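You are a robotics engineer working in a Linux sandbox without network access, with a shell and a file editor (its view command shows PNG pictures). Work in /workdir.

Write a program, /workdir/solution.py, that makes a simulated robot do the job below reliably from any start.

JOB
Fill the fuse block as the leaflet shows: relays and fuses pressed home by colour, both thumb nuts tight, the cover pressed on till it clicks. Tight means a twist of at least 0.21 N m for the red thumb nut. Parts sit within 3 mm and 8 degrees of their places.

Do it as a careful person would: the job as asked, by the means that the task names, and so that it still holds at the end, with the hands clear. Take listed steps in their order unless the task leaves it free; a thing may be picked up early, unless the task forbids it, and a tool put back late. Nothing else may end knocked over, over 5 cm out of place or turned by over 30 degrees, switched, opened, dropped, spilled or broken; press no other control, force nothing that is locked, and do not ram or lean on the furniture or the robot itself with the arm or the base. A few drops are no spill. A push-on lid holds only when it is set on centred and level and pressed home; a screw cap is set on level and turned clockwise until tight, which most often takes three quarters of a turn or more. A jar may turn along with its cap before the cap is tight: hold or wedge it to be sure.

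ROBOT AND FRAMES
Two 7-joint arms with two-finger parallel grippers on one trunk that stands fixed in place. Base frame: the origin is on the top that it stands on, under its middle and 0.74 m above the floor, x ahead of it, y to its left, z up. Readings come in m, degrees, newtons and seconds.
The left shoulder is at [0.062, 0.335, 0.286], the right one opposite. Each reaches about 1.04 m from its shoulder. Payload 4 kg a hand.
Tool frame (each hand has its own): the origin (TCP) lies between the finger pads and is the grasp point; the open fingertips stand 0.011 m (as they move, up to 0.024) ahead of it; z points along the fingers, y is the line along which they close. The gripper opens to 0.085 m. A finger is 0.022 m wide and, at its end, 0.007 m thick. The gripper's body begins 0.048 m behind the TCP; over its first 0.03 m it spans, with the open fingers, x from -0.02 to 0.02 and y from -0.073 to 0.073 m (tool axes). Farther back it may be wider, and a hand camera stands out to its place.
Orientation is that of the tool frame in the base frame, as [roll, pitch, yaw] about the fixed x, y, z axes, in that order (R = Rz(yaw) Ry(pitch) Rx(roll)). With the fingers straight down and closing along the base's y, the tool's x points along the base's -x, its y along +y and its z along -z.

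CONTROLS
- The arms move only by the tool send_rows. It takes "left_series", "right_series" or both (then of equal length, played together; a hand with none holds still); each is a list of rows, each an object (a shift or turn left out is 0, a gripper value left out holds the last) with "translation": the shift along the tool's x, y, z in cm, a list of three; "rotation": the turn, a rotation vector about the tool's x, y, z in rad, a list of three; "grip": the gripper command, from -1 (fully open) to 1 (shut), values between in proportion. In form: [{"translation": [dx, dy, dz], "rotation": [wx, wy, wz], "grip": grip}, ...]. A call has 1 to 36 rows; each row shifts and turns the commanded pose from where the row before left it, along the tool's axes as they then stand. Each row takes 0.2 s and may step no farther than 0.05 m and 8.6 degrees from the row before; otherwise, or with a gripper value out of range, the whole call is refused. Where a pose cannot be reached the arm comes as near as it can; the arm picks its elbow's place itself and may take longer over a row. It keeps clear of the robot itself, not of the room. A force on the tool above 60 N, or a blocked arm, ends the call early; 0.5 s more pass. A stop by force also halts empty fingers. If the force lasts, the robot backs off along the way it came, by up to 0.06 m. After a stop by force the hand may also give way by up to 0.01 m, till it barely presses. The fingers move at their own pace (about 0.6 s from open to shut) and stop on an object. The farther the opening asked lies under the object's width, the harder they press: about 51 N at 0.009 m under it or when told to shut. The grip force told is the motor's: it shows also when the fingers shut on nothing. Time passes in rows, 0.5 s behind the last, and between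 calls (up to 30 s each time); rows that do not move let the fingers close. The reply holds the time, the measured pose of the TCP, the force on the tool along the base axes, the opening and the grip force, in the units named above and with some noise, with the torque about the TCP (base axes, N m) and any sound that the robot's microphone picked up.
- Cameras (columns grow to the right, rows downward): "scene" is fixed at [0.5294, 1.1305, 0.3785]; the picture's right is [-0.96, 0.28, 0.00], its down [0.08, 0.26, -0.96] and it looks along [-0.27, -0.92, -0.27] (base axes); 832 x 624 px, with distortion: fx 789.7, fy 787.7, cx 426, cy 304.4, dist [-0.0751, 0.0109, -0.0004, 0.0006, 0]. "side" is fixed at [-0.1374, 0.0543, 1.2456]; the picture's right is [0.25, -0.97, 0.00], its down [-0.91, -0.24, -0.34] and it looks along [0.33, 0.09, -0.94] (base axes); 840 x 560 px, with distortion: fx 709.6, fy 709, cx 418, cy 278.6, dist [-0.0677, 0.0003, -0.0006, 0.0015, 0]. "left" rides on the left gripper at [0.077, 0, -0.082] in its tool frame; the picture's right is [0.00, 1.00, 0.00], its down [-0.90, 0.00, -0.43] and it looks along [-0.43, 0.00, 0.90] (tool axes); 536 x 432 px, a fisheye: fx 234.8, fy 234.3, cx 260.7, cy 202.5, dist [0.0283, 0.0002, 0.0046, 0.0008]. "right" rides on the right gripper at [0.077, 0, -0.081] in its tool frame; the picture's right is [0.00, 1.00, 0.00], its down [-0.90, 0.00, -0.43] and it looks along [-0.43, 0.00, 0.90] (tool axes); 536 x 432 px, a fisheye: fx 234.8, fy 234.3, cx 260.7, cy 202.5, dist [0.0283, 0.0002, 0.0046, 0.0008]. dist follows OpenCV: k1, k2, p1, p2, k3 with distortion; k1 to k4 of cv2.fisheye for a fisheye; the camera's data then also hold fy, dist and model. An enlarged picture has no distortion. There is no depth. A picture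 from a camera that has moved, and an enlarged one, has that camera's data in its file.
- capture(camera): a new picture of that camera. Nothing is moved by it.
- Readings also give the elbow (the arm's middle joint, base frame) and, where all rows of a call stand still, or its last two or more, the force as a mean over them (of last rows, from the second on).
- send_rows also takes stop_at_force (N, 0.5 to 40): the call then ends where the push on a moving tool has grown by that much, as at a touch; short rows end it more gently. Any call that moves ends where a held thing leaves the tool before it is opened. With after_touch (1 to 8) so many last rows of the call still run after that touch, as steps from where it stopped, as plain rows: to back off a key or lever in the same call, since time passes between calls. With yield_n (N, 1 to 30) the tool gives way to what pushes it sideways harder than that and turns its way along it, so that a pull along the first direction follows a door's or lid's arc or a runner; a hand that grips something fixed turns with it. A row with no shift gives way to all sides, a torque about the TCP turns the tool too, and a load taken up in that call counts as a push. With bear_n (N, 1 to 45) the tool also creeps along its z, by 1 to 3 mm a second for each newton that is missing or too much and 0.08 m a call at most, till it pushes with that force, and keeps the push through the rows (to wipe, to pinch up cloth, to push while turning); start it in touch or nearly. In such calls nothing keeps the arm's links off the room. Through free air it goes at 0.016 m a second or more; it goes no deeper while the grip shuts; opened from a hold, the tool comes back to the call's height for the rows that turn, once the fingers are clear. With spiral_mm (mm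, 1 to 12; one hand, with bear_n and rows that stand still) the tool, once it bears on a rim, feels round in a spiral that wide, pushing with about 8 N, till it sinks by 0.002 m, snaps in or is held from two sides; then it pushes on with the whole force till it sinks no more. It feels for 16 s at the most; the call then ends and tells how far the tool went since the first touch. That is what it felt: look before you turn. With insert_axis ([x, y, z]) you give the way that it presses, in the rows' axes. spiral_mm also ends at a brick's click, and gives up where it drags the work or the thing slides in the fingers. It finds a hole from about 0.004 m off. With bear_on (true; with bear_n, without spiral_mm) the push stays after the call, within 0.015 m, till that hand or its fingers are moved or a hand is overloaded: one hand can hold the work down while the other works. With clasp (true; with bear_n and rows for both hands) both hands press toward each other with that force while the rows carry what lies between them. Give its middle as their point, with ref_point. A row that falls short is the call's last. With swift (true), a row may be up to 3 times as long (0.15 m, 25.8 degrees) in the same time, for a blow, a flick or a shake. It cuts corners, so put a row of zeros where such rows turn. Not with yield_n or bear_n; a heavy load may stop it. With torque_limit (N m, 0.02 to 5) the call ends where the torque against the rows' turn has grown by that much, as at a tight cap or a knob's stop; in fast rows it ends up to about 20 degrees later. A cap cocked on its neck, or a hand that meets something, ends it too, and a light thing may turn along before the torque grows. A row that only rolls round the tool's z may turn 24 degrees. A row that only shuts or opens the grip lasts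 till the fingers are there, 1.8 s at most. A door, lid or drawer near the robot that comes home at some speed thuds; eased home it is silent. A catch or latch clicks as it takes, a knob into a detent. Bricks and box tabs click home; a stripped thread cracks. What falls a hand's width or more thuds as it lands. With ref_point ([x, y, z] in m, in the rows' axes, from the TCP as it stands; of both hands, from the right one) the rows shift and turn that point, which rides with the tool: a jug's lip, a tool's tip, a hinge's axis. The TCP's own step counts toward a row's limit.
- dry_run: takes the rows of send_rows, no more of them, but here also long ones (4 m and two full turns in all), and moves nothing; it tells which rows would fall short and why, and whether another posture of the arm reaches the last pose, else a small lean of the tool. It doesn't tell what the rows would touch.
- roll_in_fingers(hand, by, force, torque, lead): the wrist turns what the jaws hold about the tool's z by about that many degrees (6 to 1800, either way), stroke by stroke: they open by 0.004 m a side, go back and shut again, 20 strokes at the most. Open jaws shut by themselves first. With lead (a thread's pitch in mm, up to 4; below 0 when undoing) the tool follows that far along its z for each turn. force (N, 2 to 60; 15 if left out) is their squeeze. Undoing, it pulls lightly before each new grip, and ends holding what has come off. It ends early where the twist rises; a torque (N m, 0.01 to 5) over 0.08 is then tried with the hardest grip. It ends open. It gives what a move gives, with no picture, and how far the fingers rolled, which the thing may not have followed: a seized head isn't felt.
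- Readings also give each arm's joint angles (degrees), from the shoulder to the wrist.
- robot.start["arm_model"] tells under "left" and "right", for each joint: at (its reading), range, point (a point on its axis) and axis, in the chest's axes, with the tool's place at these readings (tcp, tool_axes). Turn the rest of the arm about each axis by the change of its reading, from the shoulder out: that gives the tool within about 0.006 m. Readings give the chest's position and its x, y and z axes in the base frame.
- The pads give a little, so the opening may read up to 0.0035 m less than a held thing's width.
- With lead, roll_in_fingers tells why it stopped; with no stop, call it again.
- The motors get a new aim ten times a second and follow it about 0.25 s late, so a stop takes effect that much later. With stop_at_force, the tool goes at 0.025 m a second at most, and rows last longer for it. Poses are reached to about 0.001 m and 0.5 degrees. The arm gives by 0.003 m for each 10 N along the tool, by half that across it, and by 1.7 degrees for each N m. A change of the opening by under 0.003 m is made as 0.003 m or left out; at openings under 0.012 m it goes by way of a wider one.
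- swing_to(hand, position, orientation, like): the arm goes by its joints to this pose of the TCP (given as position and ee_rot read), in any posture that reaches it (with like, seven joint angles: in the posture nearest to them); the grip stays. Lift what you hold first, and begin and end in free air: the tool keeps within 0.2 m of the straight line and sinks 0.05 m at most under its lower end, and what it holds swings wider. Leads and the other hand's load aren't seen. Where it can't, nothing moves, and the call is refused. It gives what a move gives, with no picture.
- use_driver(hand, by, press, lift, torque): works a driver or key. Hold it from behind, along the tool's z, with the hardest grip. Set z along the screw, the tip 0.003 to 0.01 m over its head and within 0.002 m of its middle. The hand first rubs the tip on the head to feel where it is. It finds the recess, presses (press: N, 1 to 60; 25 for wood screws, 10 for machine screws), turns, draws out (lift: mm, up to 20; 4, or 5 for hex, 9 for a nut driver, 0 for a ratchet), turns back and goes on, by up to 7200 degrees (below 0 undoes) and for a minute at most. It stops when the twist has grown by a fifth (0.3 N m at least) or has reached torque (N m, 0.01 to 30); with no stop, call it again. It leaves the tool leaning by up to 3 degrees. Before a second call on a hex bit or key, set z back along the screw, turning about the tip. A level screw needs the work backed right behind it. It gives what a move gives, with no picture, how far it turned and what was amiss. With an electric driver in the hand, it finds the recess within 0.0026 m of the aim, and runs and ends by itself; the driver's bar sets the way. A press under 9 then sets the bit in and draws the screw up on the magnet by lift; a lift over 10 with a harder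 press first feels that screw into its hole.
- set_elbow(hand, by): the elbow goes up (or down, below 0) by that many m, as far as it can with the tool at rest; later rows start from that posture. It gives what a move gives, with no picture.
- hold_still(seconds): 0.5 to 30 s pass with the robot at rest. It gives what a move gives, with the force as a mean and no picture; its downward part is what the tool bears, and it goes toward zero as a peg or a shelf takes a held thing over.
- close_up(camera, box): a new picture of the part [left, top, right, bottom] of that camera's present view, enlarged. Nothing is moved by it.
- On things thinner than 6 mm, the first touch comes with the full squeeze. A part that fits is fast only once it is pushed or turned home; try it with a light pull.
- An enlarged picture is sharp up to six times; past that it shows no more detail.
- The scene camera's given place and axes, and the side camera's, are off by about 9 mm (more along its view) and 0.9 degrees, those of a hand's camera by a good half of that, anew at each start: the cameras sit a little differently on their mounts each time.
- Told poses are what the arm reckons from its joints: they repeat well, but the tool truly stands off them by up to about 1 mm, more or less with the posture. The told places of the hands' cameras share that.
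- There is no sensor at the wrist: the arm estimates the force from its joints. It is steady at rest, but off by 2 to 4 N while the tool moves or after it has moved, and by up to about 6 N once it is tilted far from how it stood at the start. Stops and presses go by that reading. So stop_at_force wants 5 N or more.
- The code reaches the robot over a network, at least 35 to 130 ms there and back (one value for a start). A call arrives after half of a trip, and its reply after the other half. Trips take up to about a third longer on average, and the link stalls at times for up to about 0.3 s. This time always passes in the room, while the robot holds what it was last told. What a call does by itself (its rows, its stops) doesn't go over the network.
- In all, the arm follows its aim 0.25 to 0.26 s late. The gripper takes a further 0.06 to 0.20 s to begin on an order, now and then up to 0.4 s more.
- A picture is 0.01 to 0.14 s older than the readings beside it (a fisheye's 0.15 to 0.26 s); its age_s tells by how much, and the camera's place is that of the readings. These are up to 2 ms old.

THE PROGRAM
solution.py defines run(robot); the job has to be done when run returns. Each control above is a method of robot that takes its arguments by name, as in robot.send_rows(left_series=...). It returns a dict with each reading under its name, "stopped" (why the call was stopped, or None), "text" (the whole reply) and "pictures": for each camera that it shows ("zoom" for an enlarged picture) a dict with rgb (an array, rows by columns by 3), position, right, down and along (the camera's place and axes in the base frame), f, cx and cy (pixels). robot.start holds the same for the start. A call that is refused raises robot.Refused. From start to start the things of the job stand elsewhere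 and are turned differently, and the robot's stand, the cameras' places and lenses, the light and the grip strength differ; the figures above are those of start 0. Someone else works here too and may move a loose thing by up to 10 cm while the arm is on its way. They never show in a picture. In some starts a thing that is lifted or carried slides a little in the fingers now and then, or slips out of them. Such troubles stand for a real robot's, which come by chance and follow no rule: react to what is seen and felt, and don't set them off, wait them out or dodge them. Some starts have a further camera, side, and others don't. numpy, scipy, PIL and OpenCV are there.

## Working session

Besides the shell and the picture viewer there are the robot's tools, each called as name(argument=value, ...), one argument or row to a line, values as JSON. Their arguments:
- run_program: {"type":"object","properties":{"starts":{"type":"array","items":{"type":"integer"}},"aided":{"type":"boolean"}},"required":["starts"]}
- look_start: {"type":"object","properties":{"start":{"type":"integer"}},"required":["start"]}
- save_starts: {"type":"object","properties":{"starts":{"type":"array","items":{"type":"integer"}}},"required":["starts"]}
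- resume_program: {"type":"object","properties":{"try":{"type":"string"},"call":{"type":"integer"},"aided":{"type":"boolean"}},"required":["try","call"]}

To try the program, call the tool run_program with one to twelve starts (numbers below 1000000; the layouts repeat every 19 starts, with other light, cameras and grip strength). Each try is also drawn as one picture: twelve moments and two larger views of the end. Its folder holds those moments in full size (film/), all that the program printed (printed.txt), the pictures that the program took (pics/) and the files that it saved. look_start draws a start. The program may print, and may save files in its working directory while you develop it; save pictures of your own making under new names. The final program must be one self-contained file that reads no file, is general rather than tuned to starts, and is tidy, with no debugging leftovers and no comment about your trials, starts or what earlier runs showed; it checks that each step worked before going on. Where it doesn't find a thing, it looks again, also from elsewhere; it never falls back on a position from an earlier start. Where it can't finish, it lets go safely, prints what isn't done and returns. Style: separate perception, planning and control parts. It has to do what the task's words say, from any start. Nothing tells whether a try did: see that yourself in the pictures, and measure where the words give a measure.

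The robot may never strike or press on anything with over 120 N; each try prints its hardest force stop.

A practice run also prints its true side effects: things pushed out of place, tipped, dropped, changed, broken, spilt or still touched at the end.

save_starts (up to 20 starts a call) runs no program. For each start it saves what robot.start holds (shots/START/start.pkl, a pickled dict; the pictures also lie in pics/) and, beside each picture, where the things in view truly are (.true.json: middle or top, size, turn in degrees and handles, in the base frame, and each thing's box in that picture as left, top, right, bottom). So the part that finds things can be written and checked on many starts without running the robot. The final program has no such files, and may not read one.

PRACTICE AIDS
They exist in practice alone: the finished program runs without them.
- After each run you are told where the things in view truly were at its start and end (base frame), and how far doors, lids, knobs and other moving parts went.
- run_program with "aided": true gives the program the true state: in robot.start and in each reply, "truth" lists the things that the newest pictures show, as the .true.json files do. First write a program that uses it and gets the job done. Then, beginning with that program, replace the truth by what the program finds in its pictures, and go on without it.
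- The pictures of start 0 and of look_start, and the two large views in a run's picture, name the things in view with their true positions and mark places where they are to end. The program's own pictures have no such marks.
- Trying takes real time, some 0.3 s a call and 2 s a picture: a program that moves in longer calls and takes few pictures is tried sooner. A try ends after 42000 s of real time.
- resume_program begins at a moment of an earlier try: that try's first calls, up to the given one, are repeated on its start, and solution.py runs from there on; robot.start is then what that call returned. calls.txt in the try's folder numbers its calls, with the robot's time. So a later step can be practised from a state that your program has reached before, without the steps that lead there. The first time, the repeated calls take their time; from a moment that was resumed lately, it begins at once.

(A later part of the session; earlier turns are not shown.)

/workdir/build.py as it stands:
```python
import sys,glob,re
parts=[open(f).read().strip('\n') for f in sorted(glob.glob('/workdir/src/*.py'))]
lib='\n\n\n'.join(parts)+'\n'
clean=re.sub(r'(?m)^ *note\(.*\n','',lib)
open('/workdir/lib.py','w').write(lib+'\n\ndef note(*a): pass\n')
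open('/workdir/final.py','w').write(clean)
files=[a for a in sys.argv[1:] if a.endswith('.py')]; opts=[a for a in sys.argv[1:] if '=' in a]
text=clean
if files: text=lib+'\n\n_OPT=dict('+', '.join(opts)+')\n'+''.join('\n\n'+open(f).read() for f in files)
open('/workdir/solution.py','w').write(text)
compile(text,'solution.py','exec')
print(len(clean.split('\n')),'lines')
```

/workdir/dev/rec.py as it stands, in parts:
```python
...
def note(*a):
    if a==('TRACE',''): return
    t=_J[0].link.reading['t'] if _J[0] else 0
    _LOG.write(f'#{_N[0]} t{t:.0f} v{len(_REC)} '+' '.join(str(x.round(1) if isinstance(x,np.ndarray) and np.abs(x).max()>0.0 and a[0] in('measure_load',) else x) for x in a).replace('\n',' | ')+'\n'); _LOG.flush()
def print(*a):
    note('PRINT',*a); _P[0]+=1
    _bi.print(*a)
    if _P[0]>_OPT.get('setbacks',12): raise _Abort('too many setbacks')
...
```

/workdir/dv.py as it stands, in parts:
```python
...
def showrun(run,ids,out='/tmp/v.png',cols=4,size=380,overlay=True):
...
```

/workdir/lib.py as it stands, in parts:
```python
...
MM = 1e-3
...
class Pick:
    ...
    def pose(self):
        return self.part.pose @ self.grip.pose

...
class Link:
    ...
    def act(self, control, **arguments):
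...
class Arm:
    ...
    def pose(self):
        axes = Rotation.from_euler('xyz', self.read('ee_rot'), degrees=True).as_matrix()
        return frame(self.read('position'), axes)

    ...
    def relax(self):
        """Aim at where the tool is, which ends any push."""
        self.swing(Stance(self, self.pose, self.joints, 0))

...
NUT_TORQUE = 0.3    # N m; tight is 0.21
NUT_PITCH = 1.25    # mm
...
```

run_program(
  starts=[126,130,132,137,138,120,127,129,123,133,122,124],
  aided=true,
)

```text
start 126: the program ran to its end; ended at 1548 s after 735 calls; force stops 0; side effects: none; picture: runs/038_start126/film.png
truly, at the start (base frame, m): main fuse middle [0.333, -0.156, 0.028], turned -90.0 degrees; black plug-in relay middle [0.383, -0.072, 0.025], turned -90.0 degrees; grey plug-in relay middle [0.447, 0.037, 0.014], turned -147.0 degrees; green plug-in relay middle [0.383, -0.12, 0.025], turned -90.0 degrees; black plug-in relay middle [0.383, -0.168, 0.025], turned -90.0 degrees; grey plug-in relay middle [0.383, -0.024, 0.025], turned -90.0 degrees; orange maxi fuse middle [0.325, -0.056, 0.023], turned -90.0 degrees; blue maxi fuse middle [0.325, 0.028, 0.023], turned -90.0 degrees; green maxi fuse middle [0.325, -0.098, 0.023], turned -90.0 degrees; red maxi fuse middle [0.325, -0.014, 0.023], turned -90.0 degrees; red blade fuse middle [0.175, 0.065, 0.002], turned 168.0 degrees; blue blade fuse middle [0.196, 0.203, 0.002], turned 85.0 degrees; beige blade fuse middle [0.1, 0.008, 0.002], turned 75.0 degrees; yellow blade fuse middle [0.224, 0.156, 0.002], turned 15.0 degrees; blue blade fuse middle [0.176, 0.015, 0.002], turned -159.0 degrees; green blade fuse middle [0.269, -0.026, 0.021], turned -90.0 degrees
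truly, at the end (base frame, m): main fuse middle [0.277, 0.158, 0.045], turned -90.0 degrees; black plug-in relay middle [0.359, 0.336, 0.055], turned -90.0 degrees; grey plug-in relay middle [0.359, 0.144, 0.055], turned -90.0 degrees; green plug-in relay middle [0.359, 0.24, 0.055], turned -90.0 degrees; black plug-in relay middle [0.359, 0.192, 0.055], turned -90.0 degrees; grey plug-in relay middle [0.359, 0.288, 0.056], turned -90.0 degrees; orange maxi fuse middle [0.3, 0.343, 0.054], turned -90.0 degrees; blue maxi fuse middle [0.3, 0.304, 0.054], turned -90.0 degrees; green maxi fuse middle [0.3, 0.265, 0.054], turned -90.0 degrees; red maxi fuse middle [0.3, 0.226, 0.054], turned -90.0 degrees; red blade fuse middle [0.263, 0.35, 0.047], turned 90.0 degrees; blue blade fuse middle [0.263, 0.245, 0.047], turned 90.0 degrees; beige blade fuse middle [0.263, 0.297, 0.046], turned 90.0 degrees; yellow blade fuse middle [0.263, 0.271, 0.046], turned 90.0 degrees; blue blade fuse middle [0.263, 0.323, 0.047], turned 90.0 degrees; green blade fuse middle [0.263, 0.219, 0.046], turned -90.0 degrees
black cover (top): the black cover is no longer where it was
The fuse block is filled and covered.

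start 130: the program ran to its end; ended at 1631 s after 757 calls; force stops 0; side effects: none; picture: runs/038_start130/film.png
truly, at the start (base frame, m): main fuse middle [0.349, -0.175, 0.028], turned -88.0 degrees; black plug-in relay middle [0.396, -0.09, 0.025], turned -88.0 degrees; grey plug-in relay middle [0.219, 0.104, 0.014], turned -169.0 degrees; green plug-in relay middle [0.397, -0.137, 0.025], turned -88.0 degrees; black plug-in relay middle [0.399, -0.185, 0.025], turned -88.0 degrees; grey plug-in relay middle [0.394, -0.042, 0.025], turned -88.0 degrees; orange maxi fuse middle [0.337, -0.076, 0.023], turned -88.0 degrees; blue maxi fuse middle [0.209, 0.173, 0.004], turned -146.0 degrees; green maxi fuse middle [0.339, -0.118, 0.023], turned -88.0 degrees; red maxi fuse middle [0.335, -0.034, 0.023], turned -88.0 degrees; red blade fuse middle [0.288, 0.082, 0.002], turned -65.0 degrees; blue blade fuse middle [0.143, -0.012, 0.002], turned -5.0 degrees; beige blade fuse middle [0.152, -0.119, 0.002], turned -163.0 degrees; yellow blade fuse middle [0.167, 0.084, 0.002], turned 127.0 degrees; blue blade fuse middle [0.103, 0.086, 0.002], turned -81.0 degrees; green blade fuse middle [0.28, -0.048, 0.021], turned -88.0 degrees
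truly, at the end (base frame, m): main fuse middle [0.277, 0.159, 0.045], turned -90.0 degrees; black plug-in relay middle [0.359, 0.336, 0.055], turned -90.0 degrees; grey plug-in relay middle [0.359, 0.288, 0.056], turned -89.0 degrees; green plug-in relay middle [0.359, 0.24, 0.055], turned -90.0 degrees; black plug-in relay middle [0.359, 0.192, 0.055], turned -90.0 degrees; grey plug-in relay middle [0.359, 0.144, 0.055], turned -90.0 degrees; orange maxi fuse middle [0.3, 0.343, 0.054], turned 90.0 degrees; blue maxi fuse middle [0.3, 0.304, 0.054], turned 90.0 degrees; green maxi fuse middle [0.3, 0.265, 0.054], turned -90.0 degrees; red maxi fuse middle [0.3, 0.226, 0.054], turned -90.0 degrees; red blade fuse middle [0.263, 0.349, 0.046], turned 90.0 degrees; blue blade fuse middle [0.263, 0.323, 0.046], turned 90.0 degrees; beige blade fuse middle [0.263, 0.297, 0.046], turned 90.0 degrees; yellow blade fuse middle [0.263, 0.271, 0.047], turned 90.0 degrees; blue blade fuse middle [0.263, 0.245, 0.047], turned 90.0 degrees; green blade fuse middle [0.263, 0.219, 0.046], turned -90.0 degrees
grey relay (FUEL): the grey relay has slipped out of the left hand
The fuse block is filled and covered.

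start 132: the program ran to its end; ended at 1569 s after 706 calls; force stops 0; side effects: none; picture: runs/038_start132/film.png
truly, at the start (base frame, m): main fuse middle [0.283, -0.156, 0.028], turned -90.0 degrees; black plug-in relay middle [0.499, -0.075, 0.014], turned 79.0 degrees; grey plug-in relay middle [0.416, 0.097, 0.014], turned 121.0 degrees; green plug-in relay middle [0.333, -0.12, 0.025], turned -90.0 degrees; black plug-in relay middle [0.437, -0.088, 0.014], turned 94.0 degrees; grey plug-in relay middle [0.409, -0.025, 0.014], turned -79.0 degrees; orange maxi fuse middle [0.275, -0.056, 0.023], turned -90.0 degrees; blue maxi fuse middle [0.275, 0.076, 0.004], turned -4.0 degrees; green maxi fuse middle [0.275, -0.098, 0.023], turned -90.0 degrees; red maxi fuse middle [0.275, -0.014, 0.023], turned -90.0 degrees; red blade fuse middle [0.219, -0.055, 0.021], turned -90.0 degrees; blue blade fuse middle [0.138, 0.182, 0.002], turned 65.0 degrees; beige blade fuse middle [0.219, -0.113, 0.021], turned -90.0 degrees; yellow blade fuse middle [0.134, -0.049, 0.002], turned 3.0 degrees; blue blade fuse middle [0.219, -0.084, 0.021], turned -90.0 degrees; green blade fuse middle [0.219, -0.026, 0.021], turned -90.0 degrees
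truly, at the end (base frame, m): main fuse middle [0.227, 0.159, 0.045], turned -90.0 degrees; black plug-in relay middle [0.309, 0.192, 0.055], turned -90.0 degrees; grey plug-in relay middle [0.309, 0.288, 0.056], turned -90.0 degrees; green plug-in relay middle [0.309, 0.24, 0.055], turned -90.0 degrees; black plug-in relay middle [0.309, 0.336, 0.055], turned -90.0 degrees; grey plug-in relay middle [0.309, 0.144, 0.055], turned -90.0 degrees; orange maxi fuse middle [0.25, 0.343, 0.054], turned -90.0 degrees; blue maxi fuse middle [0.25, 0.304, 0.054], turned 90.0 degrees; green maxi fuse middle [0.25, 0.265, 0.055], turned -90.0 degrees; red maxi fuse middle [0.25, 0.226, 0.054], turned -90.0 degrees; red blade fuse middle [0.213, 0.349, 0.046], turned -90.0 degrees; blue blade fuse middle [0.213, 0.245, 0.047], turned 90.0 degrees; beige blade fuse middle [0.213, 0.297, 0.046], turned 90.0 degrees; yellow blade fuse middle [0.213, 0.271, 0.046], turned 90.0 degrees; blue blade fuse middle [0.213, 0.323, 0.046], turned -90.0 degrees; green blade fuse middle [0.213, 0.219, 0.046], turned -90.0 degrees
The fuse block is filled and covered.

start 137: the program ran to its end; ended at 1451 s after 657 calls; force stops 0; side effects: none; picture: runs/038_start137/film.png
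truly, at the start (base frame, m): main fuse middle [0.333, -0.156, 0.028], turned -90.0 degrees; black plug-in relay middle [0.383, -0.072, 0.025], turned -90.0 degrees; grey plug-in relay middle [0.441, 0.036, 0.014], turned 104.0 degrees; green plug-in relay middle [0.509, -0.129, 0.014], turned -121.0 degrees; black plug-in relay middle [0.36, -0.227, 0.014], turned 163.0 degrees; grey plug-in relay middle [0.383, -0.024, 0.025], turned -90.0 degrees; orange maxi fuse middle [0.325, -0.056, 0.023], turned -90.0 degrees; blue maxi fuse middle [0.325, 0.028, 0.023], turned -90.0 degrees; green maxi fuse middle [0.325, -0.098, 0.023], turned -90.0 degrees; red maxi fuse middle [0.325, -0.014, 0.023], turned -90.0 degrees; red blade fuse middle [0.178, -0.039, 0.002], turned 165.0 degrees; blue blade fuse middle [0.269, 0.032, 0.021], turned -90.0 degrees; beige blade fuse middle [0.269, -0.113, 0.021], turned -90.0 degrees; yellow blade fuse middle [0.269, 0.003, 0.021], turned -90.0 degrees; blue blade fuse middle [0.095, -0.083, 0.002], turned -42.0 degrees; green blade fuse middle [0.269, -0.026, 0.021], turned -90.0 degrees
truly, at the end (base frame, m): main fuse middle [0.278, 0.159, 0.045], turned -90.0 degrees; black plug-in relay middle [0.359, 0.336, 0.055], turned -90.0 degrees; grey plug-in relay middle [0.359, 0.144, 0.055], turned -90.0 degrees; green plug-in relay middle [0.359, 0.24, 0.055], turned -91.0 degrees; black plug-in relay middle [0.358, 0.192, 0.056], turned -90.0 degrees; grey plug-in relay middle [0.359, 0.288, 0.056], turned -90.0 degrees; orange maxi fuse middle [0.3, 0.343, 0.055], turned -90.0 degrees; blue maxi fuse middle [0.3, 0.304, 0.054], turned -90.0 degrees; green maxi fuse middle [0.3, 0.265, 0.054], turned -90.0 degrees;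 red maxi fuse middle [0.3, 0.226, 0.055], turned -90.0 degrees; red blade fuse middle [0.263, 0.349, 0.046], turned 90.0 degrees; blue blade fuse middle [0.263, 0.323, 0.046], turned -90.0 degrees; beige blade fuse middle [0.263, 0.297, 0.046], turned -90.0 degrees; yellow blade fuse middle [0.263, 0.271, 0.047], turned -90.0 degrees; blue blade fuse middle [0.263, 0.245, 0.046], turned 90.0 degrees; green blade fuse middle [0.263, 0.219, 0.046], turned -90.0 degrees
The fuse block is filled and covered.

start 138: the program ran to its end; ended at 1579 s after 713 calls; force stops 0; side effects: none; picture: runs/038_start138/film.png
truly, at the start (base frame, m): main fuse middle [0.333, -0.156, 0.028], turned -90.0 degrees; black plug-in relay middle [0.383, -0.072, 0.025], turned -90.0 degrees; grey plug-in relay middle [0.448, 0.075, 0.014], turned 85.0 degrees; green plug-in relay middle [0.383, -0.12, 0.025], turned -90.0 degrees; black plug-in relay middle [0.425, -0.263, 0.014], turned -25.0 degrees; grey plug-in relay middle [0.383, -0.024, 0.025], turned -90.0 degrees; orange maxi fuse middle [0.325, -0.056, 0.023], turned -90.0 degrees; blue maxi fuse middle [0.325, 0.028, 0.023], turned -90.0 degrees; green maxi fuse middle [0.325, -0.098, 0.023], turned -90.0 degrees; red maxi fuse middle [0.325, -0.014, 0.023], turned -90.0 degrees; red blade fuse middle [0.269, -0.055, 0.021], turned -90.0 degrees; blue blade fuse middle [0.158, 0.082, 0.002], turned -34.0 degrees; beige blade fuse middle [0.161, -0.079, 0.002], turned -142.0 degrees; yellow blade fuse middle [0.298, -0.028, 0.021], turned -78.0 degrees; blue blade fuse middle [0.269, -0.084, 0.021], turned -90.0 degrees; green blade fuse middle [0.269, -0.026, 0.021], turned -90.0 degrees
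truly, at the end (base frame, m): main fuse middle [0.277, 0.159, 0.045], turned -90.0 degrees; black plug-in relay middle [0.359, 0.336, 0.055], turned -90.0 degrees; grey plug-in relay middle [0.359, 0.144, 0.056], turned -90.0 degrees; green plug-in relay middle [0.359, 0.24, 0.055], turned -90.0 degrees; black plug-in relay middle [0.359, 0.192, 0.055], turned -90.0 degrees; grey plug-in relay middle [0.359, 0.288, 0.056], turned -90.0 degrees; orange maxi fuse middle [0.3, 0.343, 0.054], turned -90.0 degrees; blue maxi fuse middle [0.3, 0.304, 0.054], turned -90.0 degrees; green maxi fuse middle [0.3, 0.265, 0.054], turned -90.0 degrees; red maxi fuse middle [0.3, 0.226, 0.054], turned -90.0 degrees; red blade fuse middle [0.263, 0.349, 0.047], turned -90.0 degrees; blue blade fuse middle [0.263, 0.245, 0.047], turned 90.0 degrees; beige blade fuse middle [0.263, 0.297, 0.046], turned 90.0 degrees; yellow blade fuse middle [0.263, 0.27, 0.047], turned -90.0 degrees; blue blade fuse middle [0.263, 0.323, 0.046], turned -90.0 degrees; green blade fuse middle [0.263, 0.219, 0.046], turned -90.0 degrees
yellow blade fuse (20 A): the right hand did not get hold of the yellow blade fuse
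The fuse block is filled and covered.

start 120: the program ran to its end; ended at 1887 s after 881 calls; force stops 0; side effects: none; picture: runs/038_start120/film.png
truly, at the start (base frame, m): main fuse middle [0.283, -0.206, 0.028], turned -90.0 degrees; black plug-in relay middle [0.333, -0.122, 0.025], turned -90.0 degrees; grey plug-in relay middle [0.396, -0.037, 0.014], turned -56.0 degrees; green plug-in relay middle [0.333, -0.17, 0.025], turned -90.0 degrees; black plug-in relay middle [0.39, -0.269, 0.014], turned 165.0 degrees; grey plug-in relay middle [0.333, -0.074, 0.025], turned -90.0 degrees; orange maxi fuse middle [0.275, -0.106, 0.023], turned -90.0 degrees; blue maxi fuse middle [0.305, 0.037, 0.004], turned -27.0 degrees; green maxi fuse middle [0.275, -0.148, 0.023], turned -90.0 degrees; red maxi fuse middle [0.275, -0.064, 0.023], turned -90.0 degrees; red blade fuse middle [0.087, 0.003, 0.002], turned -30.0 degrees; blue blade fuse middle [0.125, 0.055, 0.002], turned 124.0 degrees; beige blade fuse middle [-0.001, -0.087, 0.002], turned 8.0 degrees; yellow blade fuse middle [0.125, 0.155, 0.002], turned -56.0 degrees; blue blade fuse middle [0.153, -0.043, 0.002], turned -162.0 degrees; green blade fuse middle [0.219, -0.076, 0.021], turned -90.0 degrees
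truly, at the end (base frame, m): main fuse middle [0.227, 0.108, 0.045], turned -90.0 degrees; black plug-in relay middle [0.309, 0.142, 0.055], turned -90.0 degrees; grey plug-in relay middle [0.309, 0.238, 0.056], turned -90.0 degrees; green plug-in relay middle [0.309, 0.19, 0.055], turned -90.0 degrees; black plug-in relay middle [0.309, 0.286, 0.056], turned -90.0 degrees; grey plug-in relay middle [0.309, 0.094, 0.055], turned -90.0 degrees; orange maxi fuse middle [0.25, 0.293, 0.054], turned -90.0 degrees; blue maxi fuse middle [0.25, 0.254, 0.054], turned 90.0 degrees; green maxi fuse middle [0.25, 0.215, 0.054], turned -90.0 degrees; red maxi fuse middle [0.25, 0.176, 0.054], turned -90.0 degrees; red blade fuse middle [0.213, 0.299, 0.047], turned -90.0 degrees; blue blade fuse middle [0.213, 0.195, 0.046], turned 90.0 degrees; beige blade fuse middle [0.213, 0.247, 0.046], turned 90.0 degrees; yellow blade fuse middle [0.213, 0.221, 0.047], turned 90.0 degrees; blue blade fuse middle [0.213, 0.273, 0.046], turned 90.0 degrees; green blade fuse middle [0.213, 0.169, 0.047], turned -90.0 degrees
black relay (MAIN): the black relay has slipped out of the right hand
grey relay (FUEL): the right arm was stopped: stopped (right hand): the held thing left the tool; the commanded pose is now the measured one
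The fuse block is filled and covered.

start 127: the program ran to its end; ended at 1951 s after 838 calls; force stops 0; side effects: none; picture: runs/038_start127/film.png
truly, at the start (base frame, m): main fuse middle [0.333, -0.456, 0.028], turned -90.0 degrees; black plug-in relay middle [0.383, -0.372, 0.025], turned -90.0 degrees; grey plug-in relay middle [0.442, -0.262, 0.014], turned 61.0 degrees; green plug-in relay middle [0.383, -0.42, 0.025], turned -90.0 degrees; black plug-in relay middle [0.469, -0.547, 0.014], turned 25.0 degrees; grey plug-in relay middle [0.383, -0.324, 0.025], turned -90.0 degrees; orange maxi fuse middle [0.325, -0.356, 0.023], turned -90.0 degrees; blue maxi fuse middle [0.325, -0.272, 0.023], turned -90.0 degrees; green maxi fuse middle [0.325, -0.398, 0.023], turned -90.0 degrees; red maxi fuse middle [0.325, -0.314, 0.023], turned -90.0 degrees; red blade fuse middle [0.135, -0.297, 0.002], turned -164.0 degrees; blue blade fuse middle [0.165, -0.185, 0.002], turned 45.0 degrees; beige blade fuse middle [0.269, -0.413, 0.021], turned -90.0 degrees; yellow blade fuse middle [0.219, -0.269, 0.002], turned 60.0 degrees; blue blade fuse middle [0.19, -0.408, 0.002], turned 112.0 degrees; green blade fuse middle [0.129, -0.246, 0.002], turned 28.0 degrees
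truly, at the end (base frame, m): main fuse middle [0.277, -0.142, 0.045], turned -90.0 degrees; black plug-in relay middle [0.359, 0.036, 0.055], turned -90.0 degrees; grey plug-in relay middle [0.359, -0.156, 0.055], turned -90.0 degrees; green plug-in relay middle [0.359, -0.06, 0.055], turned -91.0 degrees; black plug-in relay middle [0.359, -0.108, 0.055], turned -90.0 degrees; grey plug-in relay middle [0.359, -0.012, 0.056], turned -90.0 degrees; orange maxi fuse middle [0.3, 0.043, 0.054], turned -90.0 degrees; blue maxi fuse middle [0.3, 0.004, 0.054], turned -90.0 degrees; green maxi fuse middle [0.3, -0.035, 0.054], turned 90.0 degrees; red maxi fuse middle [0.3, -0.074, 0.054], turned -90.0 degrees; red blade fuse middle [0.263, 0.049, 0.047], turned 90.0 degrees; blue blade fuse middle [0.263, 0.023, 0.046], turned 90.0 degrees; beige blade fuse middle [0.263, -0.003, 0.046], turned 90.0 degrees; yellow blade fuse middle [0.263, -0.029, 0.047], turned 90.0 degrees; blue blade fuse middle [0.263, -0.055, 0.047], turned 90.0 degrees; green blade fuse middle [0.263, -0.081, 0.047], turned 90.0 degrees
red blade fuse (10 A): the part has been lost from sight
The fuse block is filled and covered.

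start 129: the program ran to its end; ended at 2049 s after 993 calls; force stops 0; side effects: none; picture: runs/038_start129/film.png
truly, at the start (base frame, m): main fuse middle [0.333, -0.556, 0.028], turned -90.0 degrees; black plug-in relay middle [0.442, -0.468, 0.014], turned -111.0 degrees; grey plug-in relay middle [0.478, -0.377, 0.014], turned 17.0 degrees; green plug-in relay middle [0.383, -0.52, 0.025], turned -90.0 degrees; black plug-in relay middle [0.383, -0.568, 0.025], turned -90.0 degrees; grey plug-in relay middle [0.383, -0.424, 0.025], turned -90.0 degrees; orange maxi fuse middle [0.325, -0.456, 0.023], turned -90.0 degrees; blue maxi fuse middle [0.328, -0.316, 0.004], turned -161.0 degrees; green maxi fuse middle [0.325, -0.498, 0.023], turned -90.0 degrees; red maxi fuse middle [0.325, -0.414, 0.023], turned -90.0 degrees; red blade fuse middle [0.269, -0.455, 0.021], turned -90.0 degrees; blue blade fuse middle [0.169, -0.311, 0.002], turned 129.0 degrees; beige blade fuse middle [0.269, -0.513, 0.021], turned -90.0 degrees; yellow blade fuse middle [0.224, -0.306, 0.002], turned -106.0 degrees; blue blade fuse middle [0.117, -0.411, 0.002], turned -21.0 degrees; green blade fuse middle [0.269, -0.426, 0.021], turned -90.0 degrees
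truly, at the end (base frame, m): main fuse middle [0.277, -0.242, 0.045], turned 90.0 degrees; black plug-in relay middle [0.359, -0.208, 0.055], turned -89.0 degrees; grey plug-in relay middle [0.359, -0.256, 0.055], turned -90.0 degrees; green plug-in relay middle [0.359, -0.16, 0.055], turned -90.0 degrees; black plug-in relay middle [0.359, -0.064, 0.055], turned -90.0 degrees; grey plug-in relay middle [0.359, -0.112, 0.055], turned -90.0 degrees; orange maxi fuse middle [0.3, -0.057, 0.054], turned -90.0 degrees; blue maxi fuse middle [0.3, -0.096, 0.054], turned 90.0 degrees; green maxi fuse middle [0.3, -0.135, 0.054], turned -90.0 degrees; red maxi fuse middle [0.3, -0.174, 0.055], turned 90.0 degrees; red blade fuse middle [0.263, -0.051, 0.046], turned 90.0 degrees; blue blade fuse middle [0.263, -0.077, 0.046], turned 90.0 degrees; beige blade fuse middle [0.263, -0.103, 0.046], turned 90.0 degrees; yellow blade fuse middle [0.263, -0.129, 0.046], turned 90.0 degrees; blue blade fuse middle [0.263, -0.155, 0.047], turned -90.0 degrees; green blade fuse middle [0.263, -0.181, 0.047], turned 90.0 degrees
red thumb nut (outer stud): the red thumb nut is not home
red thumb nut (outer stud): the left hand did not get through: it fell short
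red thumb nut (outer stud): the left arm was stopped: stopped (left hand): the arm was blocked; the commanded pose is now the measured one
red thumb nut (outer stud): no such part is to be seen
red thumb nut (outer stud): no such part is to be seen
Not done: red thumb nut (outer stud), black cover (top)

start 123: the program ran to its end; ended at 2003 s after 859 calls; force stops 0; side effects: none; picture: runs/038_start123/film.png
truly, at the start (base frame, m): main fuse middle [0.202, -0.174, 0.028], turned -85.0 degrees; black plug-in relay middle [0.464, -0.072, 0.014], turned 99.0 degrees; grey plug-in relay middle [0.359, 0.023, 0.014], turned -167.0 degrees; green plug-in relay middle [0.375, -0.137, 0.014], turned 111.0 degrees; black plug-in relay middle [0.289, -0.268, 0.014], turned -137.0 degrees; grey plug-in relay middle [0.292, -0.055, 0.014], turned -158.0 degrees; orange maxi fuse middle [0.186, -0.075, 0.023], turned -85.0 degrees; blue maxi fuse middle [0.332, 0.09, 0.004], turned -21.0 degrees; green maxi fuse middle [0.189, -0.117, 0.023], turned -85.0 degrees; red maxi fuse middle [0.182, -0.034, 0.023], turned -85.0 degrees; red blade fuse middle [0.13, -0.079, 0.021], turned -85.0 degrees; blue blade fuse middle [0.199, 0.086, 0.002], turned 24.0 degrees; beige blade fuse middle [0.135, -0.137, 0.021], turned -85.0 degrees; yellow blade fuse middle [0.125, -0.022, 0.021], turned -85.0 degrees; blue blade fuse middle [0.132, -0.108, 0.021], turned -85.0 degrees; green blade fuse middle [0.127, -0.05, 0.021], turned -85.0 degrees
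truly, at the end (base frame, m): main fuse middle [0.177, 0.159, 0.045], turned -90.0 degrees; black plug-in relay middle [0.259, 0.336, 0.055], turned -90.0 degrees; grey plug-in relay middle [0.258, 0.288, 0.056], turned -90.0 degrees; green plug-in relay middle [0.259, 0.24, 0.055], turned -90.0 degrees; black plug-in relay middle [0.259, 0.192, 0.055], turned -90.0 degrees; grey plug-in relay middle [0.259, 0.144, 0.055], turned -90.0 degrees; orange maxi fuse middle [0.2, 0.343, 0.054], turned 90.0 degrees; blue maxi fuse middle [0.2, 0.304, 0.054], turned 90.0 degrees; green maxi fuse middle [0.2, 0.265, 0.054], turned 90.0 degrees; red maxi fuse middle [0.2, 0.226, 0.055], turned -90.0 degrees; red blade fuse middle [0.163, 0.349, 0.047], turned 90.0 degrees; blue blade fuse middle [0.163, 0.245, 0.047], turned -90.0 degrees; beige blade fuse middle [0.163, 0.297, 0.047], turned 90.0 degrees; yellow blade fuse middle [0.163, 0.271, 0.047], turned -90.0 degrees; blue blade fuse middle [0.163, 0.323, 0.047], turned 90.0 degrees; green blade fuse middle [0.163, 0.219, 0.046], turned -90.0 degrees
red thumb nut (inner stud): the right arm was stopped: stopped (right hand): the held thing left the tool; the commanded pose is now the measured one
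The fuse block is filled and covered.

start 133: the program ran to its end; ended at 1689 s after 764 calls; force stops 0; side effects: none; picture: runs/038_start133/film.png
truly, at the start (base frame, m): main fuse middle [0.333, -0.206, 0.028], turned -90.0 degrees; black plug-in relay middle [0.383, -0.122, 0.025], turned -90.0 degrees; grey plug-in relay middle [0.434, 0.095, 0.014], turned -30.0 degrees; green plug-in relay middle [0.383, -0.17, 0.025], turned -90.0 degrees; black plug-in relay middle [0.418, -0.257, 0.017], turned -6.0 degrees; grey plug-in relay middle [0.383, -0.074, 0.025], turned -90.0 degrees; orange maxi fuse middle [0.325, -0.106, 0.023], turned -90.0 degrees; blue maxi fuse middle [0.325, -0.022, 0.023], turned -90.0 degrees; green maxi fuse middle [0.325, -0.148, 0.023], turned -90.0 degrees; red maxi fuse middle [0.325, -0.064, 0.023], turned -90.0 degrees; red blade fuse middle [0.207, -0.046, 0.002], turned -175.0 degrees; blue blade fuse middle [0.16, 0.002, 0.002], turned -151.0 degrees; beige blade fuse middle [0.129, -0.184, 0.002], turned 120.0 degrees; yellow blade fuse middle [0.132, 0.126, 0.002], turned 179.0 degrees; blue blade fuse middle [0.099, -0.113, 0.002], turned -117.0 degrees; green blade fuse middle [0.205, -0.124, 0.002], turned 143.0 degrees
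truly, at the end (base frame, m): main fuse middle [0.277, 0.109, 0.045], turned -90.0 degrees; black plug-in relay middle [0.359, 0.286, 0.055], turned -90.0 degrees; grey plug-in relay middle [0.359, 0.094, 0.055], turned -90.0 degrees; green plug-in relay middle [0.359, 0.19, 0.055], turned -91.0 degrees; black plug-in relay middle [0.359, 0.142, 0.056], turned -90.0 degrees; grey plug-in relay middle [0.359, 0.238, 0.056], turned -90.0 degrees; orange maxi fuse middle [0.3, 0.293, 0.054], turned -90.0 degrees; blue maxi fuse middle [0.3, 0.254, 0.054], turned -90.0 degrees; green maxi fuse middle [0.3, 0.215, 0.054], turned -90.0 degrees; red maxi fuse middle [0.3, 0.176, 0.054], turned -90.0 degrees; red blade fuse middle [0.263, 0.299, 0.046], turned 90.0 degrees; blue blade fuse middle [0.263, 0.195, 0.046], turned 90.0 degrees; beige blade fuse middle [0.263, 0.247, 0.046], turned 90.0 degrees; yellow blade fuse middle [0.263, 0.221, 0.046], turned 90.0 degrees; blue blade fuse middle [0.263, 0.273, 0.047], turned 90.0 degrees; green blade fuse middle [0.263, 0.169, 0.046], turned 90.0 degrees
blue blade fuse (15 A): the blue blade fuse is no longer where it was
The fuse block is filled and covered.

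start 122: the program ran to its end; ended at 1669 s after 774 calls; force stops 0; side effects: none; picture: runs/038_start122/film.png
truly, at the start (base frame, m): main fuse middle [0.333, -0.156, 0.028], turned -90.0 degrees; black plug-in relay middle [0.516, -0.068, 0.014], turned 172.0 degrees; grey plug-in relay middle [0.393, 0.084, 0.014], turned 170.0 degrees; green plug-in relay middle [0.549, -0.011, 0.014], turned -177.0 degrees; black plug-in relay middle [0.37, -0.25, 0.014], turned 122.0 degrees; grey plug-in relay middle [0.453, 0.02, 0.014], turned 115.0 degrees; orange maxi fuse middle [0.325, -0.056, 0.023], turned -90.0 degrees; blue maxi fuse middle [0.324, 0.082, 0.004], turned 149.0 degrees; green maxi fuse middle [0.325, -0.098, 0.023], turned -90.0 degrees; red maxi fuse middle [0.325, -0.014, 0.023], turned -90.0 degrees; red blade fuse middle [0.269, -0.055, 0.021], turned -90.0 degrees; blue blade fuse middle [0.255, 0.091, 0.002], turned -141.0 degrees; beige blade fuse middle [0.269, -0.113, 0.021], turned -90.0 degrees; yellow blade fuse middle [0.182, 0.102, 0.002], turned -95.0 degrees; blue blade fuse middle [0.269, -0.084, 0.021], turned -90.0 degrees; green blade fuse middle [0.221, -0.068, 0.002], turned -30.0 degrees
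truly, at the end (base frame, m): main fuse middle [0.277, 0.159, 0.045], turned -90.0 degrees; black plug-in relay middle [0.359, 0.336, 0.055], turned -90.0 degrees; grey plug-in relay middle [0.359, 0.144, 0.056], turned -90.0 degrees; green plug-in relay middle [0.359, 0.24, 0.056], turned -90.0 degrees; black plug-in relay middle [0.359, 0.192, 0.055], turned -90.0 degrees; grey plug-in relay middle [0.359, 0.288, 0.055], turned -90.0 degrees; orange maxi fuse middle [0.3, 0.343, 0.054], turned -90.0 degrees; blue maxi fuse middle [0.3, 0.304, 0.054], turned 90.0 degrees; green maxi fuse middle [0.3, 0.265, 0.054], turned -90.0 degrees; red maxi fuse middle [0.3, 0.226, 0.054], turned -90.0 degrees; red blade fuse middle [0.263, 0.349, 0.047], turned -90.0 degrees; blue blade fuse middle [0.263, 0.245, 0.046], turned 90.0 degrees; beige blade fuse middle [0.263, 0.297, 0.046], turned -90.0 degrees; yellow blade fuse middle [0.263, 0.271, 0.046], turned 90.0 degrees; blue blade fuse middle [0.263, 0.323, 0.046], turned -90.0 degrees; green blade fuse middle [0.263, 0.219, 0.047], turned 90.0 degrees
The fuse block is filled and covered.

start 124: the program ran to its end; ended at 1759 s after 764 calls; force stops 0; side effects: none; picture: runs/038_start124/film.png
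truly, at the start (base frame, m): main fuse middle [0.345, -0.176, 0.028], turned -95.0 degrees; black plug-in relay middle [0.402, -0.097, 0.025], turned -95.0 degrees; grey plug-in relay middle [0.426, 0.09, 0.014], turned -61.0 degrees; green plug-in relay middle [0.398, -0.144, 0.025], turned -95.0 degrees; black plug-in relay middle [0.394, -0.192, 0.025], turned -95.0 degrees; grey plug-in relay middle [0.406, -0.049, 0.025], turned -95.0 degrees; orange maxi fuse middle [0.345, -0.076, 0.023], turned -95.0 degrees; blue maxi fuse middle [0.222, 0.209, 0.004], turned -167.0 degrees; green maxi fuse middle [0.342, -0.118, 0.023], turned -95.0 degrees; red maxi fuse middle [0.349, -0.034, 0.023], turned -95.0 degrees; red blade fuse middle [0.13, 0.004, 0.002], turned -43.0 degrees; blue blade fuse middle [0.172, 0.094, 0.002], turned 169.0 degrees; beige blade fuse middle [0.105, -0.052, 0.002], turned 160.0 degrees; yellow blade fuse middle [0.141, 0.214, 0.002], turned 6.0 degrees; blue blade fuse middle [0.287, -0.099, 0.021], turned -95.0 degrees; green blade fuse middle [0.164, -0.052, 0.002], turned 163.0 degrees
truly, at the end (base frame, m): main fuse middle [0.277, 0.159, 0.045], turned -90.0 degrees; black plug-in relay middle [0.359, 0.336, 0.055], turned -90.0 degrees; grey plug-in relay middle [0.359, 0.144, 0.056], turned -90.0 degrees; green plug-in relay middle [0.359, 0.24, 0.055], turned -90.0 degrees; black plug-in relay middle [0.359, 0.192, 0.055], turned -90.0 degrees; grey plug-in relay middle [0.359, 0.288, 0.056], turned -90.0 degrees; orange maxi fuse middle [0.3, 0.343, 0.054], turned -90.0 degrees; blue maxi fuse middle [0.3, 0.304, 0.054], turned 90.0 degrees; green maxi fuse middle [0.3, 0.265, 0.054], turned -90.0 degrees; red maxi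 fuse middle [0.3, 0.226, 0.054], turned -90.0 degrees; red blade fuse middle [0.263, 0.349, 0.046], turned 90.0 degrees; blue blade fuse middle [0.263, 0.245, 0.047], turned 90.0 degrees; beige blade fuse middle [0.263, 0.297, 0.046], turned 90.0 degrees; yellow blade fuse middle [0.263, 0.271, 0.047], turned 90.0 degrees; blue blade fuse middle [0.263, 0.323, 0.047], turned -90.0 degrees; green blade fuse middle [0.263, 0.219, 0.046], turned 90.0 degrees
red thumb nut (outer stud): the red thumb nut is no longer where it was
beige blade fuse (5 A): there is no way to drag the beige blade fuse clear
The fuse block is filled and covered.
```

```bash
cd /workdir; ./lg 038_start129 230 'snapshot|held err' | sed -n 1,62p
```

```text
#50 t108 v14 calibrate True [ 358.884 -160.425] -89.78 [ 359.262 -159.971] -89.78 cpu 2.6
#78 t153 v23 begin wall 0.662 19 [] cpu 23.7
#78 t153 v23 pick_for == teal main fuse (125 A): right fit at [ 0.333 -0.557  0.029] q0.93 up 1.00 lean 20 gripcost 7.2 
#87 t167 v25 shut right w 17.2 for 16.6
#91 t175 v26 measure_load right 1 moved [-0.1 -0.1  0.1] ang 2.1 q 0.80
#91 t175 v26 line_up 125 A right lean 20 block None
#93 t179 v26     send_rows right bear_n=10 F [0.2, 3.9, 2.2] w 0.0167
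#94 t180 v26 lowered [0.  0.5 6.6]
#97 t183 v27 look_at teal main fuse off [0.2 0.  1.1] ang 0.8 q 0.89
#97 t183 v27 pick_for == red thumb nut (inner stud): right fit at [ 0.19  -0.579  0.009] q0.92 up 1.00 lean 1 gripcost 0.7 
#106 t196 v29 shut right w 27.3 for 27.8
#110 t205 v30 measure_load right 1 moved [-0.   0.   0.2] ang 0.1 q 0.87
#110 t205 v30 line_up inner stud right lean 0 block [-0.7  0.1  0. ]
#112 t209 v30     send_rows right bear_n=10 F [2.4, 0.4, 9.4] w 0.0273
#113 t210 v30 lowered [0.5 0.2 8.4]
#114 t276 v30     roll_in_fingers right F [1.3, 2.1, 0.9] w 0.0407 fingers rolled: 980.0 strokes: 6
#116 t337 v30     roll_in_fingers right F [2.2, 0.1, -0.7] w 0.0407 fingers rolled: 720.0 strokes: 5
#118 t389 v30     roll_in_fingers right F [-0.3, 1.5, -1.7] w 0.0407 fingers rolled: 450.0 strokes: 5 stopped: the twist at the wrist rose to the torque asked for
#122 t393 v31 look_at red thumb nut off [ 0.3 -0.   1.7] ang 0.8 q 0.91
#122 t393 v31 pick_for == red thumb nut (outer stud): right move at [ 0.225 -0.521  0.009] q0.93 up 1.00 lean 15 gripcost 3.1 cpu 16.2
#131 t424 v33 shut right w 27.3 for 27.8
#132 t427 v33 resting_place [ 0.18 -0.08  0.01] 
#139 t439 v34 pick_for == red thumb nut (outer stud): left fit at [ 0.18  -0.079  0.009] q0.94 up 1.00 lean 0 gripcost 0.7 
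#150 t457 v36 shut left w 27.9 for 27.8
#154 t464 v37 measure_load left 1 moved [-0.  -0.   0.3] ang 0.6 q 0.86
#154 t464 v37 line_up outer stud left lean 0 block None
#156 t468 v37     send_rows left bear_n=10 F [-2.8, 5.5, 9.9] w 0.0279
#157 t468 v37 lowered [0.1 0.5 7.6]
#158 t531 v37     roll_in_fingers left F [-1.5, 2.6, -1.1] w 0.0411 fingers rolled: 910.0 strokes: 6
#160 t591 v37     roll_in_fingers left F [-0.2, 0.7, 1.4] w 0.0411 fingers rolled: 720.0 strokes: 5
#162 t623 v37     roll_in_fingers left F [-0.2, 2.8, 0.0] w 0.0 fingers rolled: 180.0 strokes: 2 stopped: the grip shut on nothing
#164 t625 v37     roll_in_fingers left F [-0.5, 2.4, -0.4] w 0.0 fingers rolled: 0.0 strokes: 0 stopped: the jaws are shut, and hold nothing
#166 t628 v37     roll_in_fingers left F [-0.4, 2.4, -0.4] w 0.0 fingers rolled: 0.0 strokes: 0 stopped: the jaws are shut, and hold nothing
#168 t631 v37     roll_in_fingers left F [-0.4, 2.3, -0.4] w 0.0 fingers rolled: 0.0 strokes: 0 stopped: the jaws are shut, and hold nothing
#172 t635 v38 look_at red thumb nut off [-0.1  0.1  2.5] ang 0.5 q 0.92
#172 t635 v38 PRINT red thumb nut (outer stud): the red thumb nut is not home
#175 t638 v39 pick_for == red thumb nut (outer stud): left fit at [ 0.277 -0.267  0.057] q0.92 up 1.00 lean 0 gripcost 0.7 
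#184 t648 v41 shut left w 27.9 for 27.8
#185 t650 v41     send_rows left F [0.8, 1.0, 0.8] w 0.0279 stopped in row 8 (left hand): the arm was blocked; the commanded pose is now the measured one
#189 t658 v41     send_rows left F [-1.4, 0.0, -1.1] w 0.0268 stopped in row 8 (left hand): the arm was blocked; the commanded pose is now the measured one
#189 t658 v41 PRINT red thumb nut (outer stud): the left hand did not get through: it fell short
#189 t658 v41 resting_place [ 0.18 -0.08  0.01] 
#190 t660 v41     swing_to left F [-1.6, -4.1, 9.8] w 0.0 stopped (left hand): the arm was blocked; the commanded pose is now the measured one
#190 t660 v41 PRINT red thumb nut (outer stud): the left arm was stopped: stopped (left hand): the arm was blocked; the commanded pose is now the measured one
#191 t661 v41     send_rows right F [0.7, 2.6, 0.0] w 0.0361 stopped in row 2 (left hand): the held thing left the tool; the commanded pose is now the measured one
#333 t888 v88 PRINT red thumb nut (outer stud): no such part is to be seen
#433 t1048 v121 PRINT red thumb nut (outer stud): no such part is to be seen
#433 t1048 v121 pick_for == black relay (MAIN): right fit at [ 0.384 -0.569  0.031] q0.92 up 1.00 lean 0 gripcost 0.2 
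#443 t1064 v123 shut right w 27.9 for 28.0
#447 t1072 v124 measure_load right 1 moved [-0.3 -0.4  0.6] ang 1.4 q 0.93
#447 t1072 v124 line_up MAIN right lean 0 block [ 0.4 -0.3  0. ]
#449 t1076 v124     send_rows right bear_n=10 F [-1.0, 1.3, 10.1] w 0.0279
#450 t1077 v124 lowered [-0.3  0.1  6.9]
#451 t1079 v124    press 12 [ 0.1  0.  -1.1] [0.5, 2.5, 9.8]
#452 t1080 v124    press 20 [ 0.1 -0.2 -2.3] [-0.8, 1.4, 19.1]
#453 t1081 v124    press 27 [ 0.1 -0.2 -3.8] [-0.3, 2.6, 24.9]
#454 t1083 v124     send_rows right F [1.4, 2.6, 25.6] w 0.0279 heard: snap
#454 t1083 v124    press 33 [ 0.  -0.3 -7.2] [1.4, 2.6, 25.6]
#458 t1087 v125 look_at black relay off [ 0.1 -0.1 -0.8] ang 0.9 q 0.95
#458 t1087 v125 pick_for == grey relay (FUEL): right fit at [ 0.384 -0.424  0.03 ] q0.84 up 1.00 lean 0 gripcost 0.2 
#467 t1100 v127 shut right w 27.9 for 28.0
#471 t1107 v128 measure_load right 1 moved [-0.  -0.3  0.4] ang 1.4 q 0.87
```

```bash
cd /workdir && ls runs/038_start129; sed -n '108,120p;152,192p' runs/038_start129/calls.txt | cut -c1-330; grep -h roll_in runs/03[178]_*/log.txt | sed -E 's/.* w ([0-9.]+) /\1 /' | grep -c .; grep roll_in runs/03[178]_*/log.txt | grep stopped | grep -v 'rose to the torque' | cut -c1-200
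```

```text
calls.txt
film
film.png
log.txt
pics
printed.txt
rec.pkl
solution.py
108 203.5 s swing_to
109 205.1 s send_rows
110 205.2 s close_up
111 206.6 s send_rows
112 208.9 s send_rows
113 209.7 s swing_to
114 276.0 s roll_in_fingers
115 276.8 s swing_to
116 337.1 s roll_in_fingers
117 337.9 s swing_to
118 389.4 s roll_in_fingers
119 390.3 s swing_to
120 391.2 s send_rows
152 462.1 s swing_to
153 463.7 s send_rows
154 463.7 s close_up
155 465.1 s send_rows
156 467.5 s send_rows
157 468.3 s swing_to
158 530.9 s roll_in_fingers
159 531.7 s swing_to
160 591.2 s roll_in_fingers
161 592.0 s swing_to
162 622.6 s roll_in_fingers
163 623.3 s swing_to
164 625.4 s roll_in_fingers
165 626.1 s swing_to
166 628.2 s roll_in_fingers
167 629.0 s swing_to
168 631.0 s roll_in_fingers
169 631.8 s swing_to
170 633.0 s send_rows
171 635.1 s send_rows
172 635.2 s close_up
173 637.1 s swing_to
174 638.0 s send_rows
175 638.1 s close_up
176 639.6 s send_rows
177 640.8 s swing_to
178 641.7 s send_rows
179 641.8 s close_up
180 643.7 s send_rows
181 643.8 s close_up
182 645.0 s send_rows
183 646.6 s send_rows
184 647.7 s send_rows
185 650.4 s send_rows
186 652.8 s swing_to
187 654.3 s send_rows
188 655.2 s swing_to
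189 657.8 s send_rows
190 659.9 s swing_to
191 661.2 s send_rows
192 661.2 s close_up
159
runs/038_start129/log.txt:#162 t623 v37     roll_in_fingers left F [-0.2, 2.8, 0.0] w 0.0 fingers rolled: 180.0 strokes: 2 stopped: the grip shut on nothing
runs/038_start129/log.txt:#164 t625 v37     roll_in_fingers left F [-0.5, 2.4, -0.4] w 0.0 fingers rolled: 0.0 strokes: 0 stopped: the jaws are shut, and hold nothing
runs/038_start129/log.txt:#166 t628 v37     roll_in_fingers left F [-0.4, 2.4, -0.4] w 0.0 fingers rolled: 0.0 strokes: 0 stopped: the jaws are shut, and hold nothing
runs/038_start129/log.txt:#168 t631 v37     roll_in_fingers left F [-0.4, 2.3, -0.4] w 0.0 fingers rolled: 0.0 strokes: 0 stopped: the jaws are shut, and hold nothing
```

```bash
cd /workdir && ./py - <<'E'
from dv import *
d=showrun('038_start129',[30,35,36,37,39,40],cols=3,size=400)
for i in (29,30,35,36,37,39,40): r=d['views'][i]; print(i,r['tag'],r['side'],r['tool'][:3,3]*1000,r['joints'])
E
```

```text
29 line_up right [ 277.3 -216.7  107.1] [ 27.   13.6  -0.4 138.8   0.5  27.6   2.4]
30 look_at right [ 278.  -216.7  148. ] [ 90.1  16.1  76.  135.3 -21.6  44.  -89.6]
35 take_up left [178.6 -80.3  57.7] [ 61.6  37.8 -17.7 108.7  18.6  36.3  29.1]
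36 line_up left [ 277.3 -267.7  106.9] [ 69.5  54.4  -0.8  57.    0.6  68.5 -10. ]
37 look_at left [ 279.7 -267.8  148. ] [65.7 52.2 -8.3 54.4  5.5 72.9 -1.9]
39 approach left [ 276.9 -267.5  150.6] [ 69.6  52.8  -0.8  51.9   0.6  75.9 -10.3]
40 take_up left [ 277.2 -267.8  105.8] [ 69.6  55.2  -0.7  55.4   0.6  70.1 -11.3]
```

View /tmp/v.png

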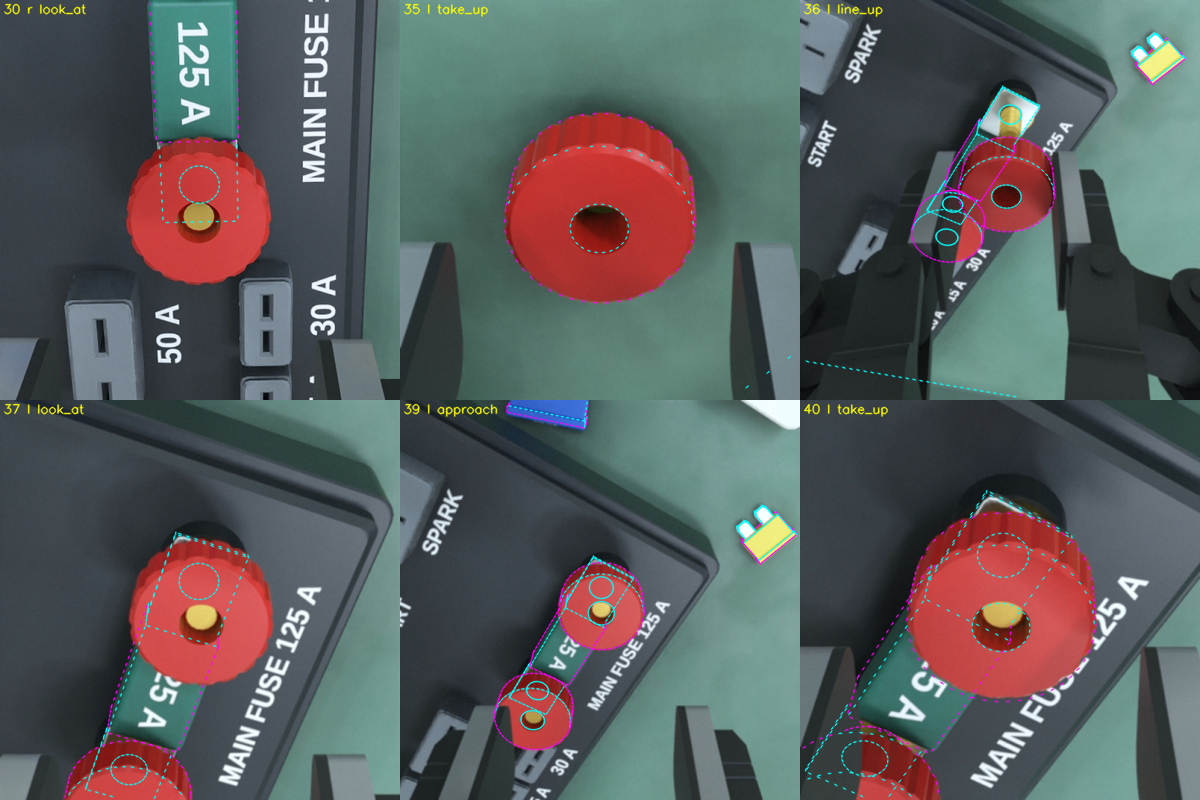

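```bash
cd /workdir && cat > dev/t_roll.py <<'E'
def _test(J):
    arm=J.arms[0]
    note('start',arm.pose[:3,3]/MM,arm.joints,arm.opening)
    for k in range(5):
        r=arm.link.act('roll_in_fingers',hand=arm.side,by=1800,force=15,torque=NUT_TORQUE,lead=NUT_PITCH)
        note('rolled',arm.pose[:3,3]/MM,arm.joints,arm.opening,r['text'][-300:])
        arm.relax()
        note('relaxed',arm.pose[:3,3]/MM)
        if 'stopped: the' in r['text']: break
E
python build.py dev/rec.py dev/t_roll.py "resume=('038_start129',157,36)"
```

```text
2666 lines
```

resume_program(
  try="038_start129",
  call=157,
  aided=true,
)

```text
start 129: the program ran to its end; ended at 611 s after 6 calls; force stops 0; side effects: fb nut1 is still touched; picture: runs/039_start129/film.png
truly, at the start (base frame, m): main fuse middle [0.333, -0.556, 0.028], turned -90.0 degrees; black plug-in relay middle [0.442, -0.468, 0.014], turned -111.0 degrees; grey plug-in relay middle [0.478, -0.377, 0.014], turned 17.0 degrees; green plug-in relay middle [0.383, -0.52, 0.025], turned -90.0 degrees; black plug-in relay middle [0.383, -0.568, 0.025], turned -90.0 degrees; grey plug-in relay middle [0.383, -0.424, 0.025], turned -90.0 degrees; orange maxi fuse middle [0.325, -0.456, 0.023], turned -90.0 degrees; blue maxi fuse middle [0.328, -0.316, 0.004], turned -161.0 degrees; green maxi fuse middle [0.325, -0.498, 0.023], turned -90.0 degrees; red maxi fuse middle [0.325, -0.414, 0.023], turned -90.0 degrees; red blade fuse middle [0.269, -0.455, 0.021], turned -90.0 degrees; blue blade fuse middle [0.169, -0.311, 0.002], turned 129.0 degrees; beige blade fuse middle [0.269, -0.513, 0.021], turned -90.0 degrees; yellow blade fuse middle [0.224, -0.306, 0.002], turned -106.0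 degrees; blue blade fuse middle [0.117, -0.411, 0.002], turned -21.0 degrees; green blade fuse middle [0.269, -0.426, 0.021], turned -90.0 degrees
truly, at the end (base frame, m): main fuse middle [0.277, -0.242, 0.045], turned 90.0 degrees; black plug-in relay middle [0.442, -0.468, 0.014], turned -111.0 degrees; grey plug-in relay middle [0.478, -0.377, 0.014], turned 17.0 degrees; green plug-in relay middle [0.383, -0.52, 0.025], turned -90.0 degrees; black plug-in relay middle [0.383, -0.568, 0.025], turned -90.0 degrees; grey plug-in relay middle [0.383, -0.424, 0.025], turned -90.0 degrees; orange maxi fuse middle [0.325, -0.456, 0.023], turned -90.0 degrees; blue maxi fuse middle [0.328, -0.316, 0.004], turned -161.0 degrees; green maxi fuse middle [0.325, -0.498, 0.023], turned -90.0 degrees; red maxi fuse middle [0.325, -0.414, 0.023], turned -90.0 degrees; red blade fuse middle [0.269, -0.455, 0.021], turned -90.0 degrees; blue blade fuse middle [0.169, -0.311, 0.002], turned 129.0 degrees; beige blade fuse middle [0.269, -0.513, 0.021], turned -90.0 degrees; yellow blade fuse middle [0.224, -0.306, 0.002], turned -106.0 degrees; blue blade fuse middle [0.117, -0.411, 0.002], turned -21.0 degrees; green blade fuse middle [0.269, -0.426, 0.021], turned -90.0 degrees
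```

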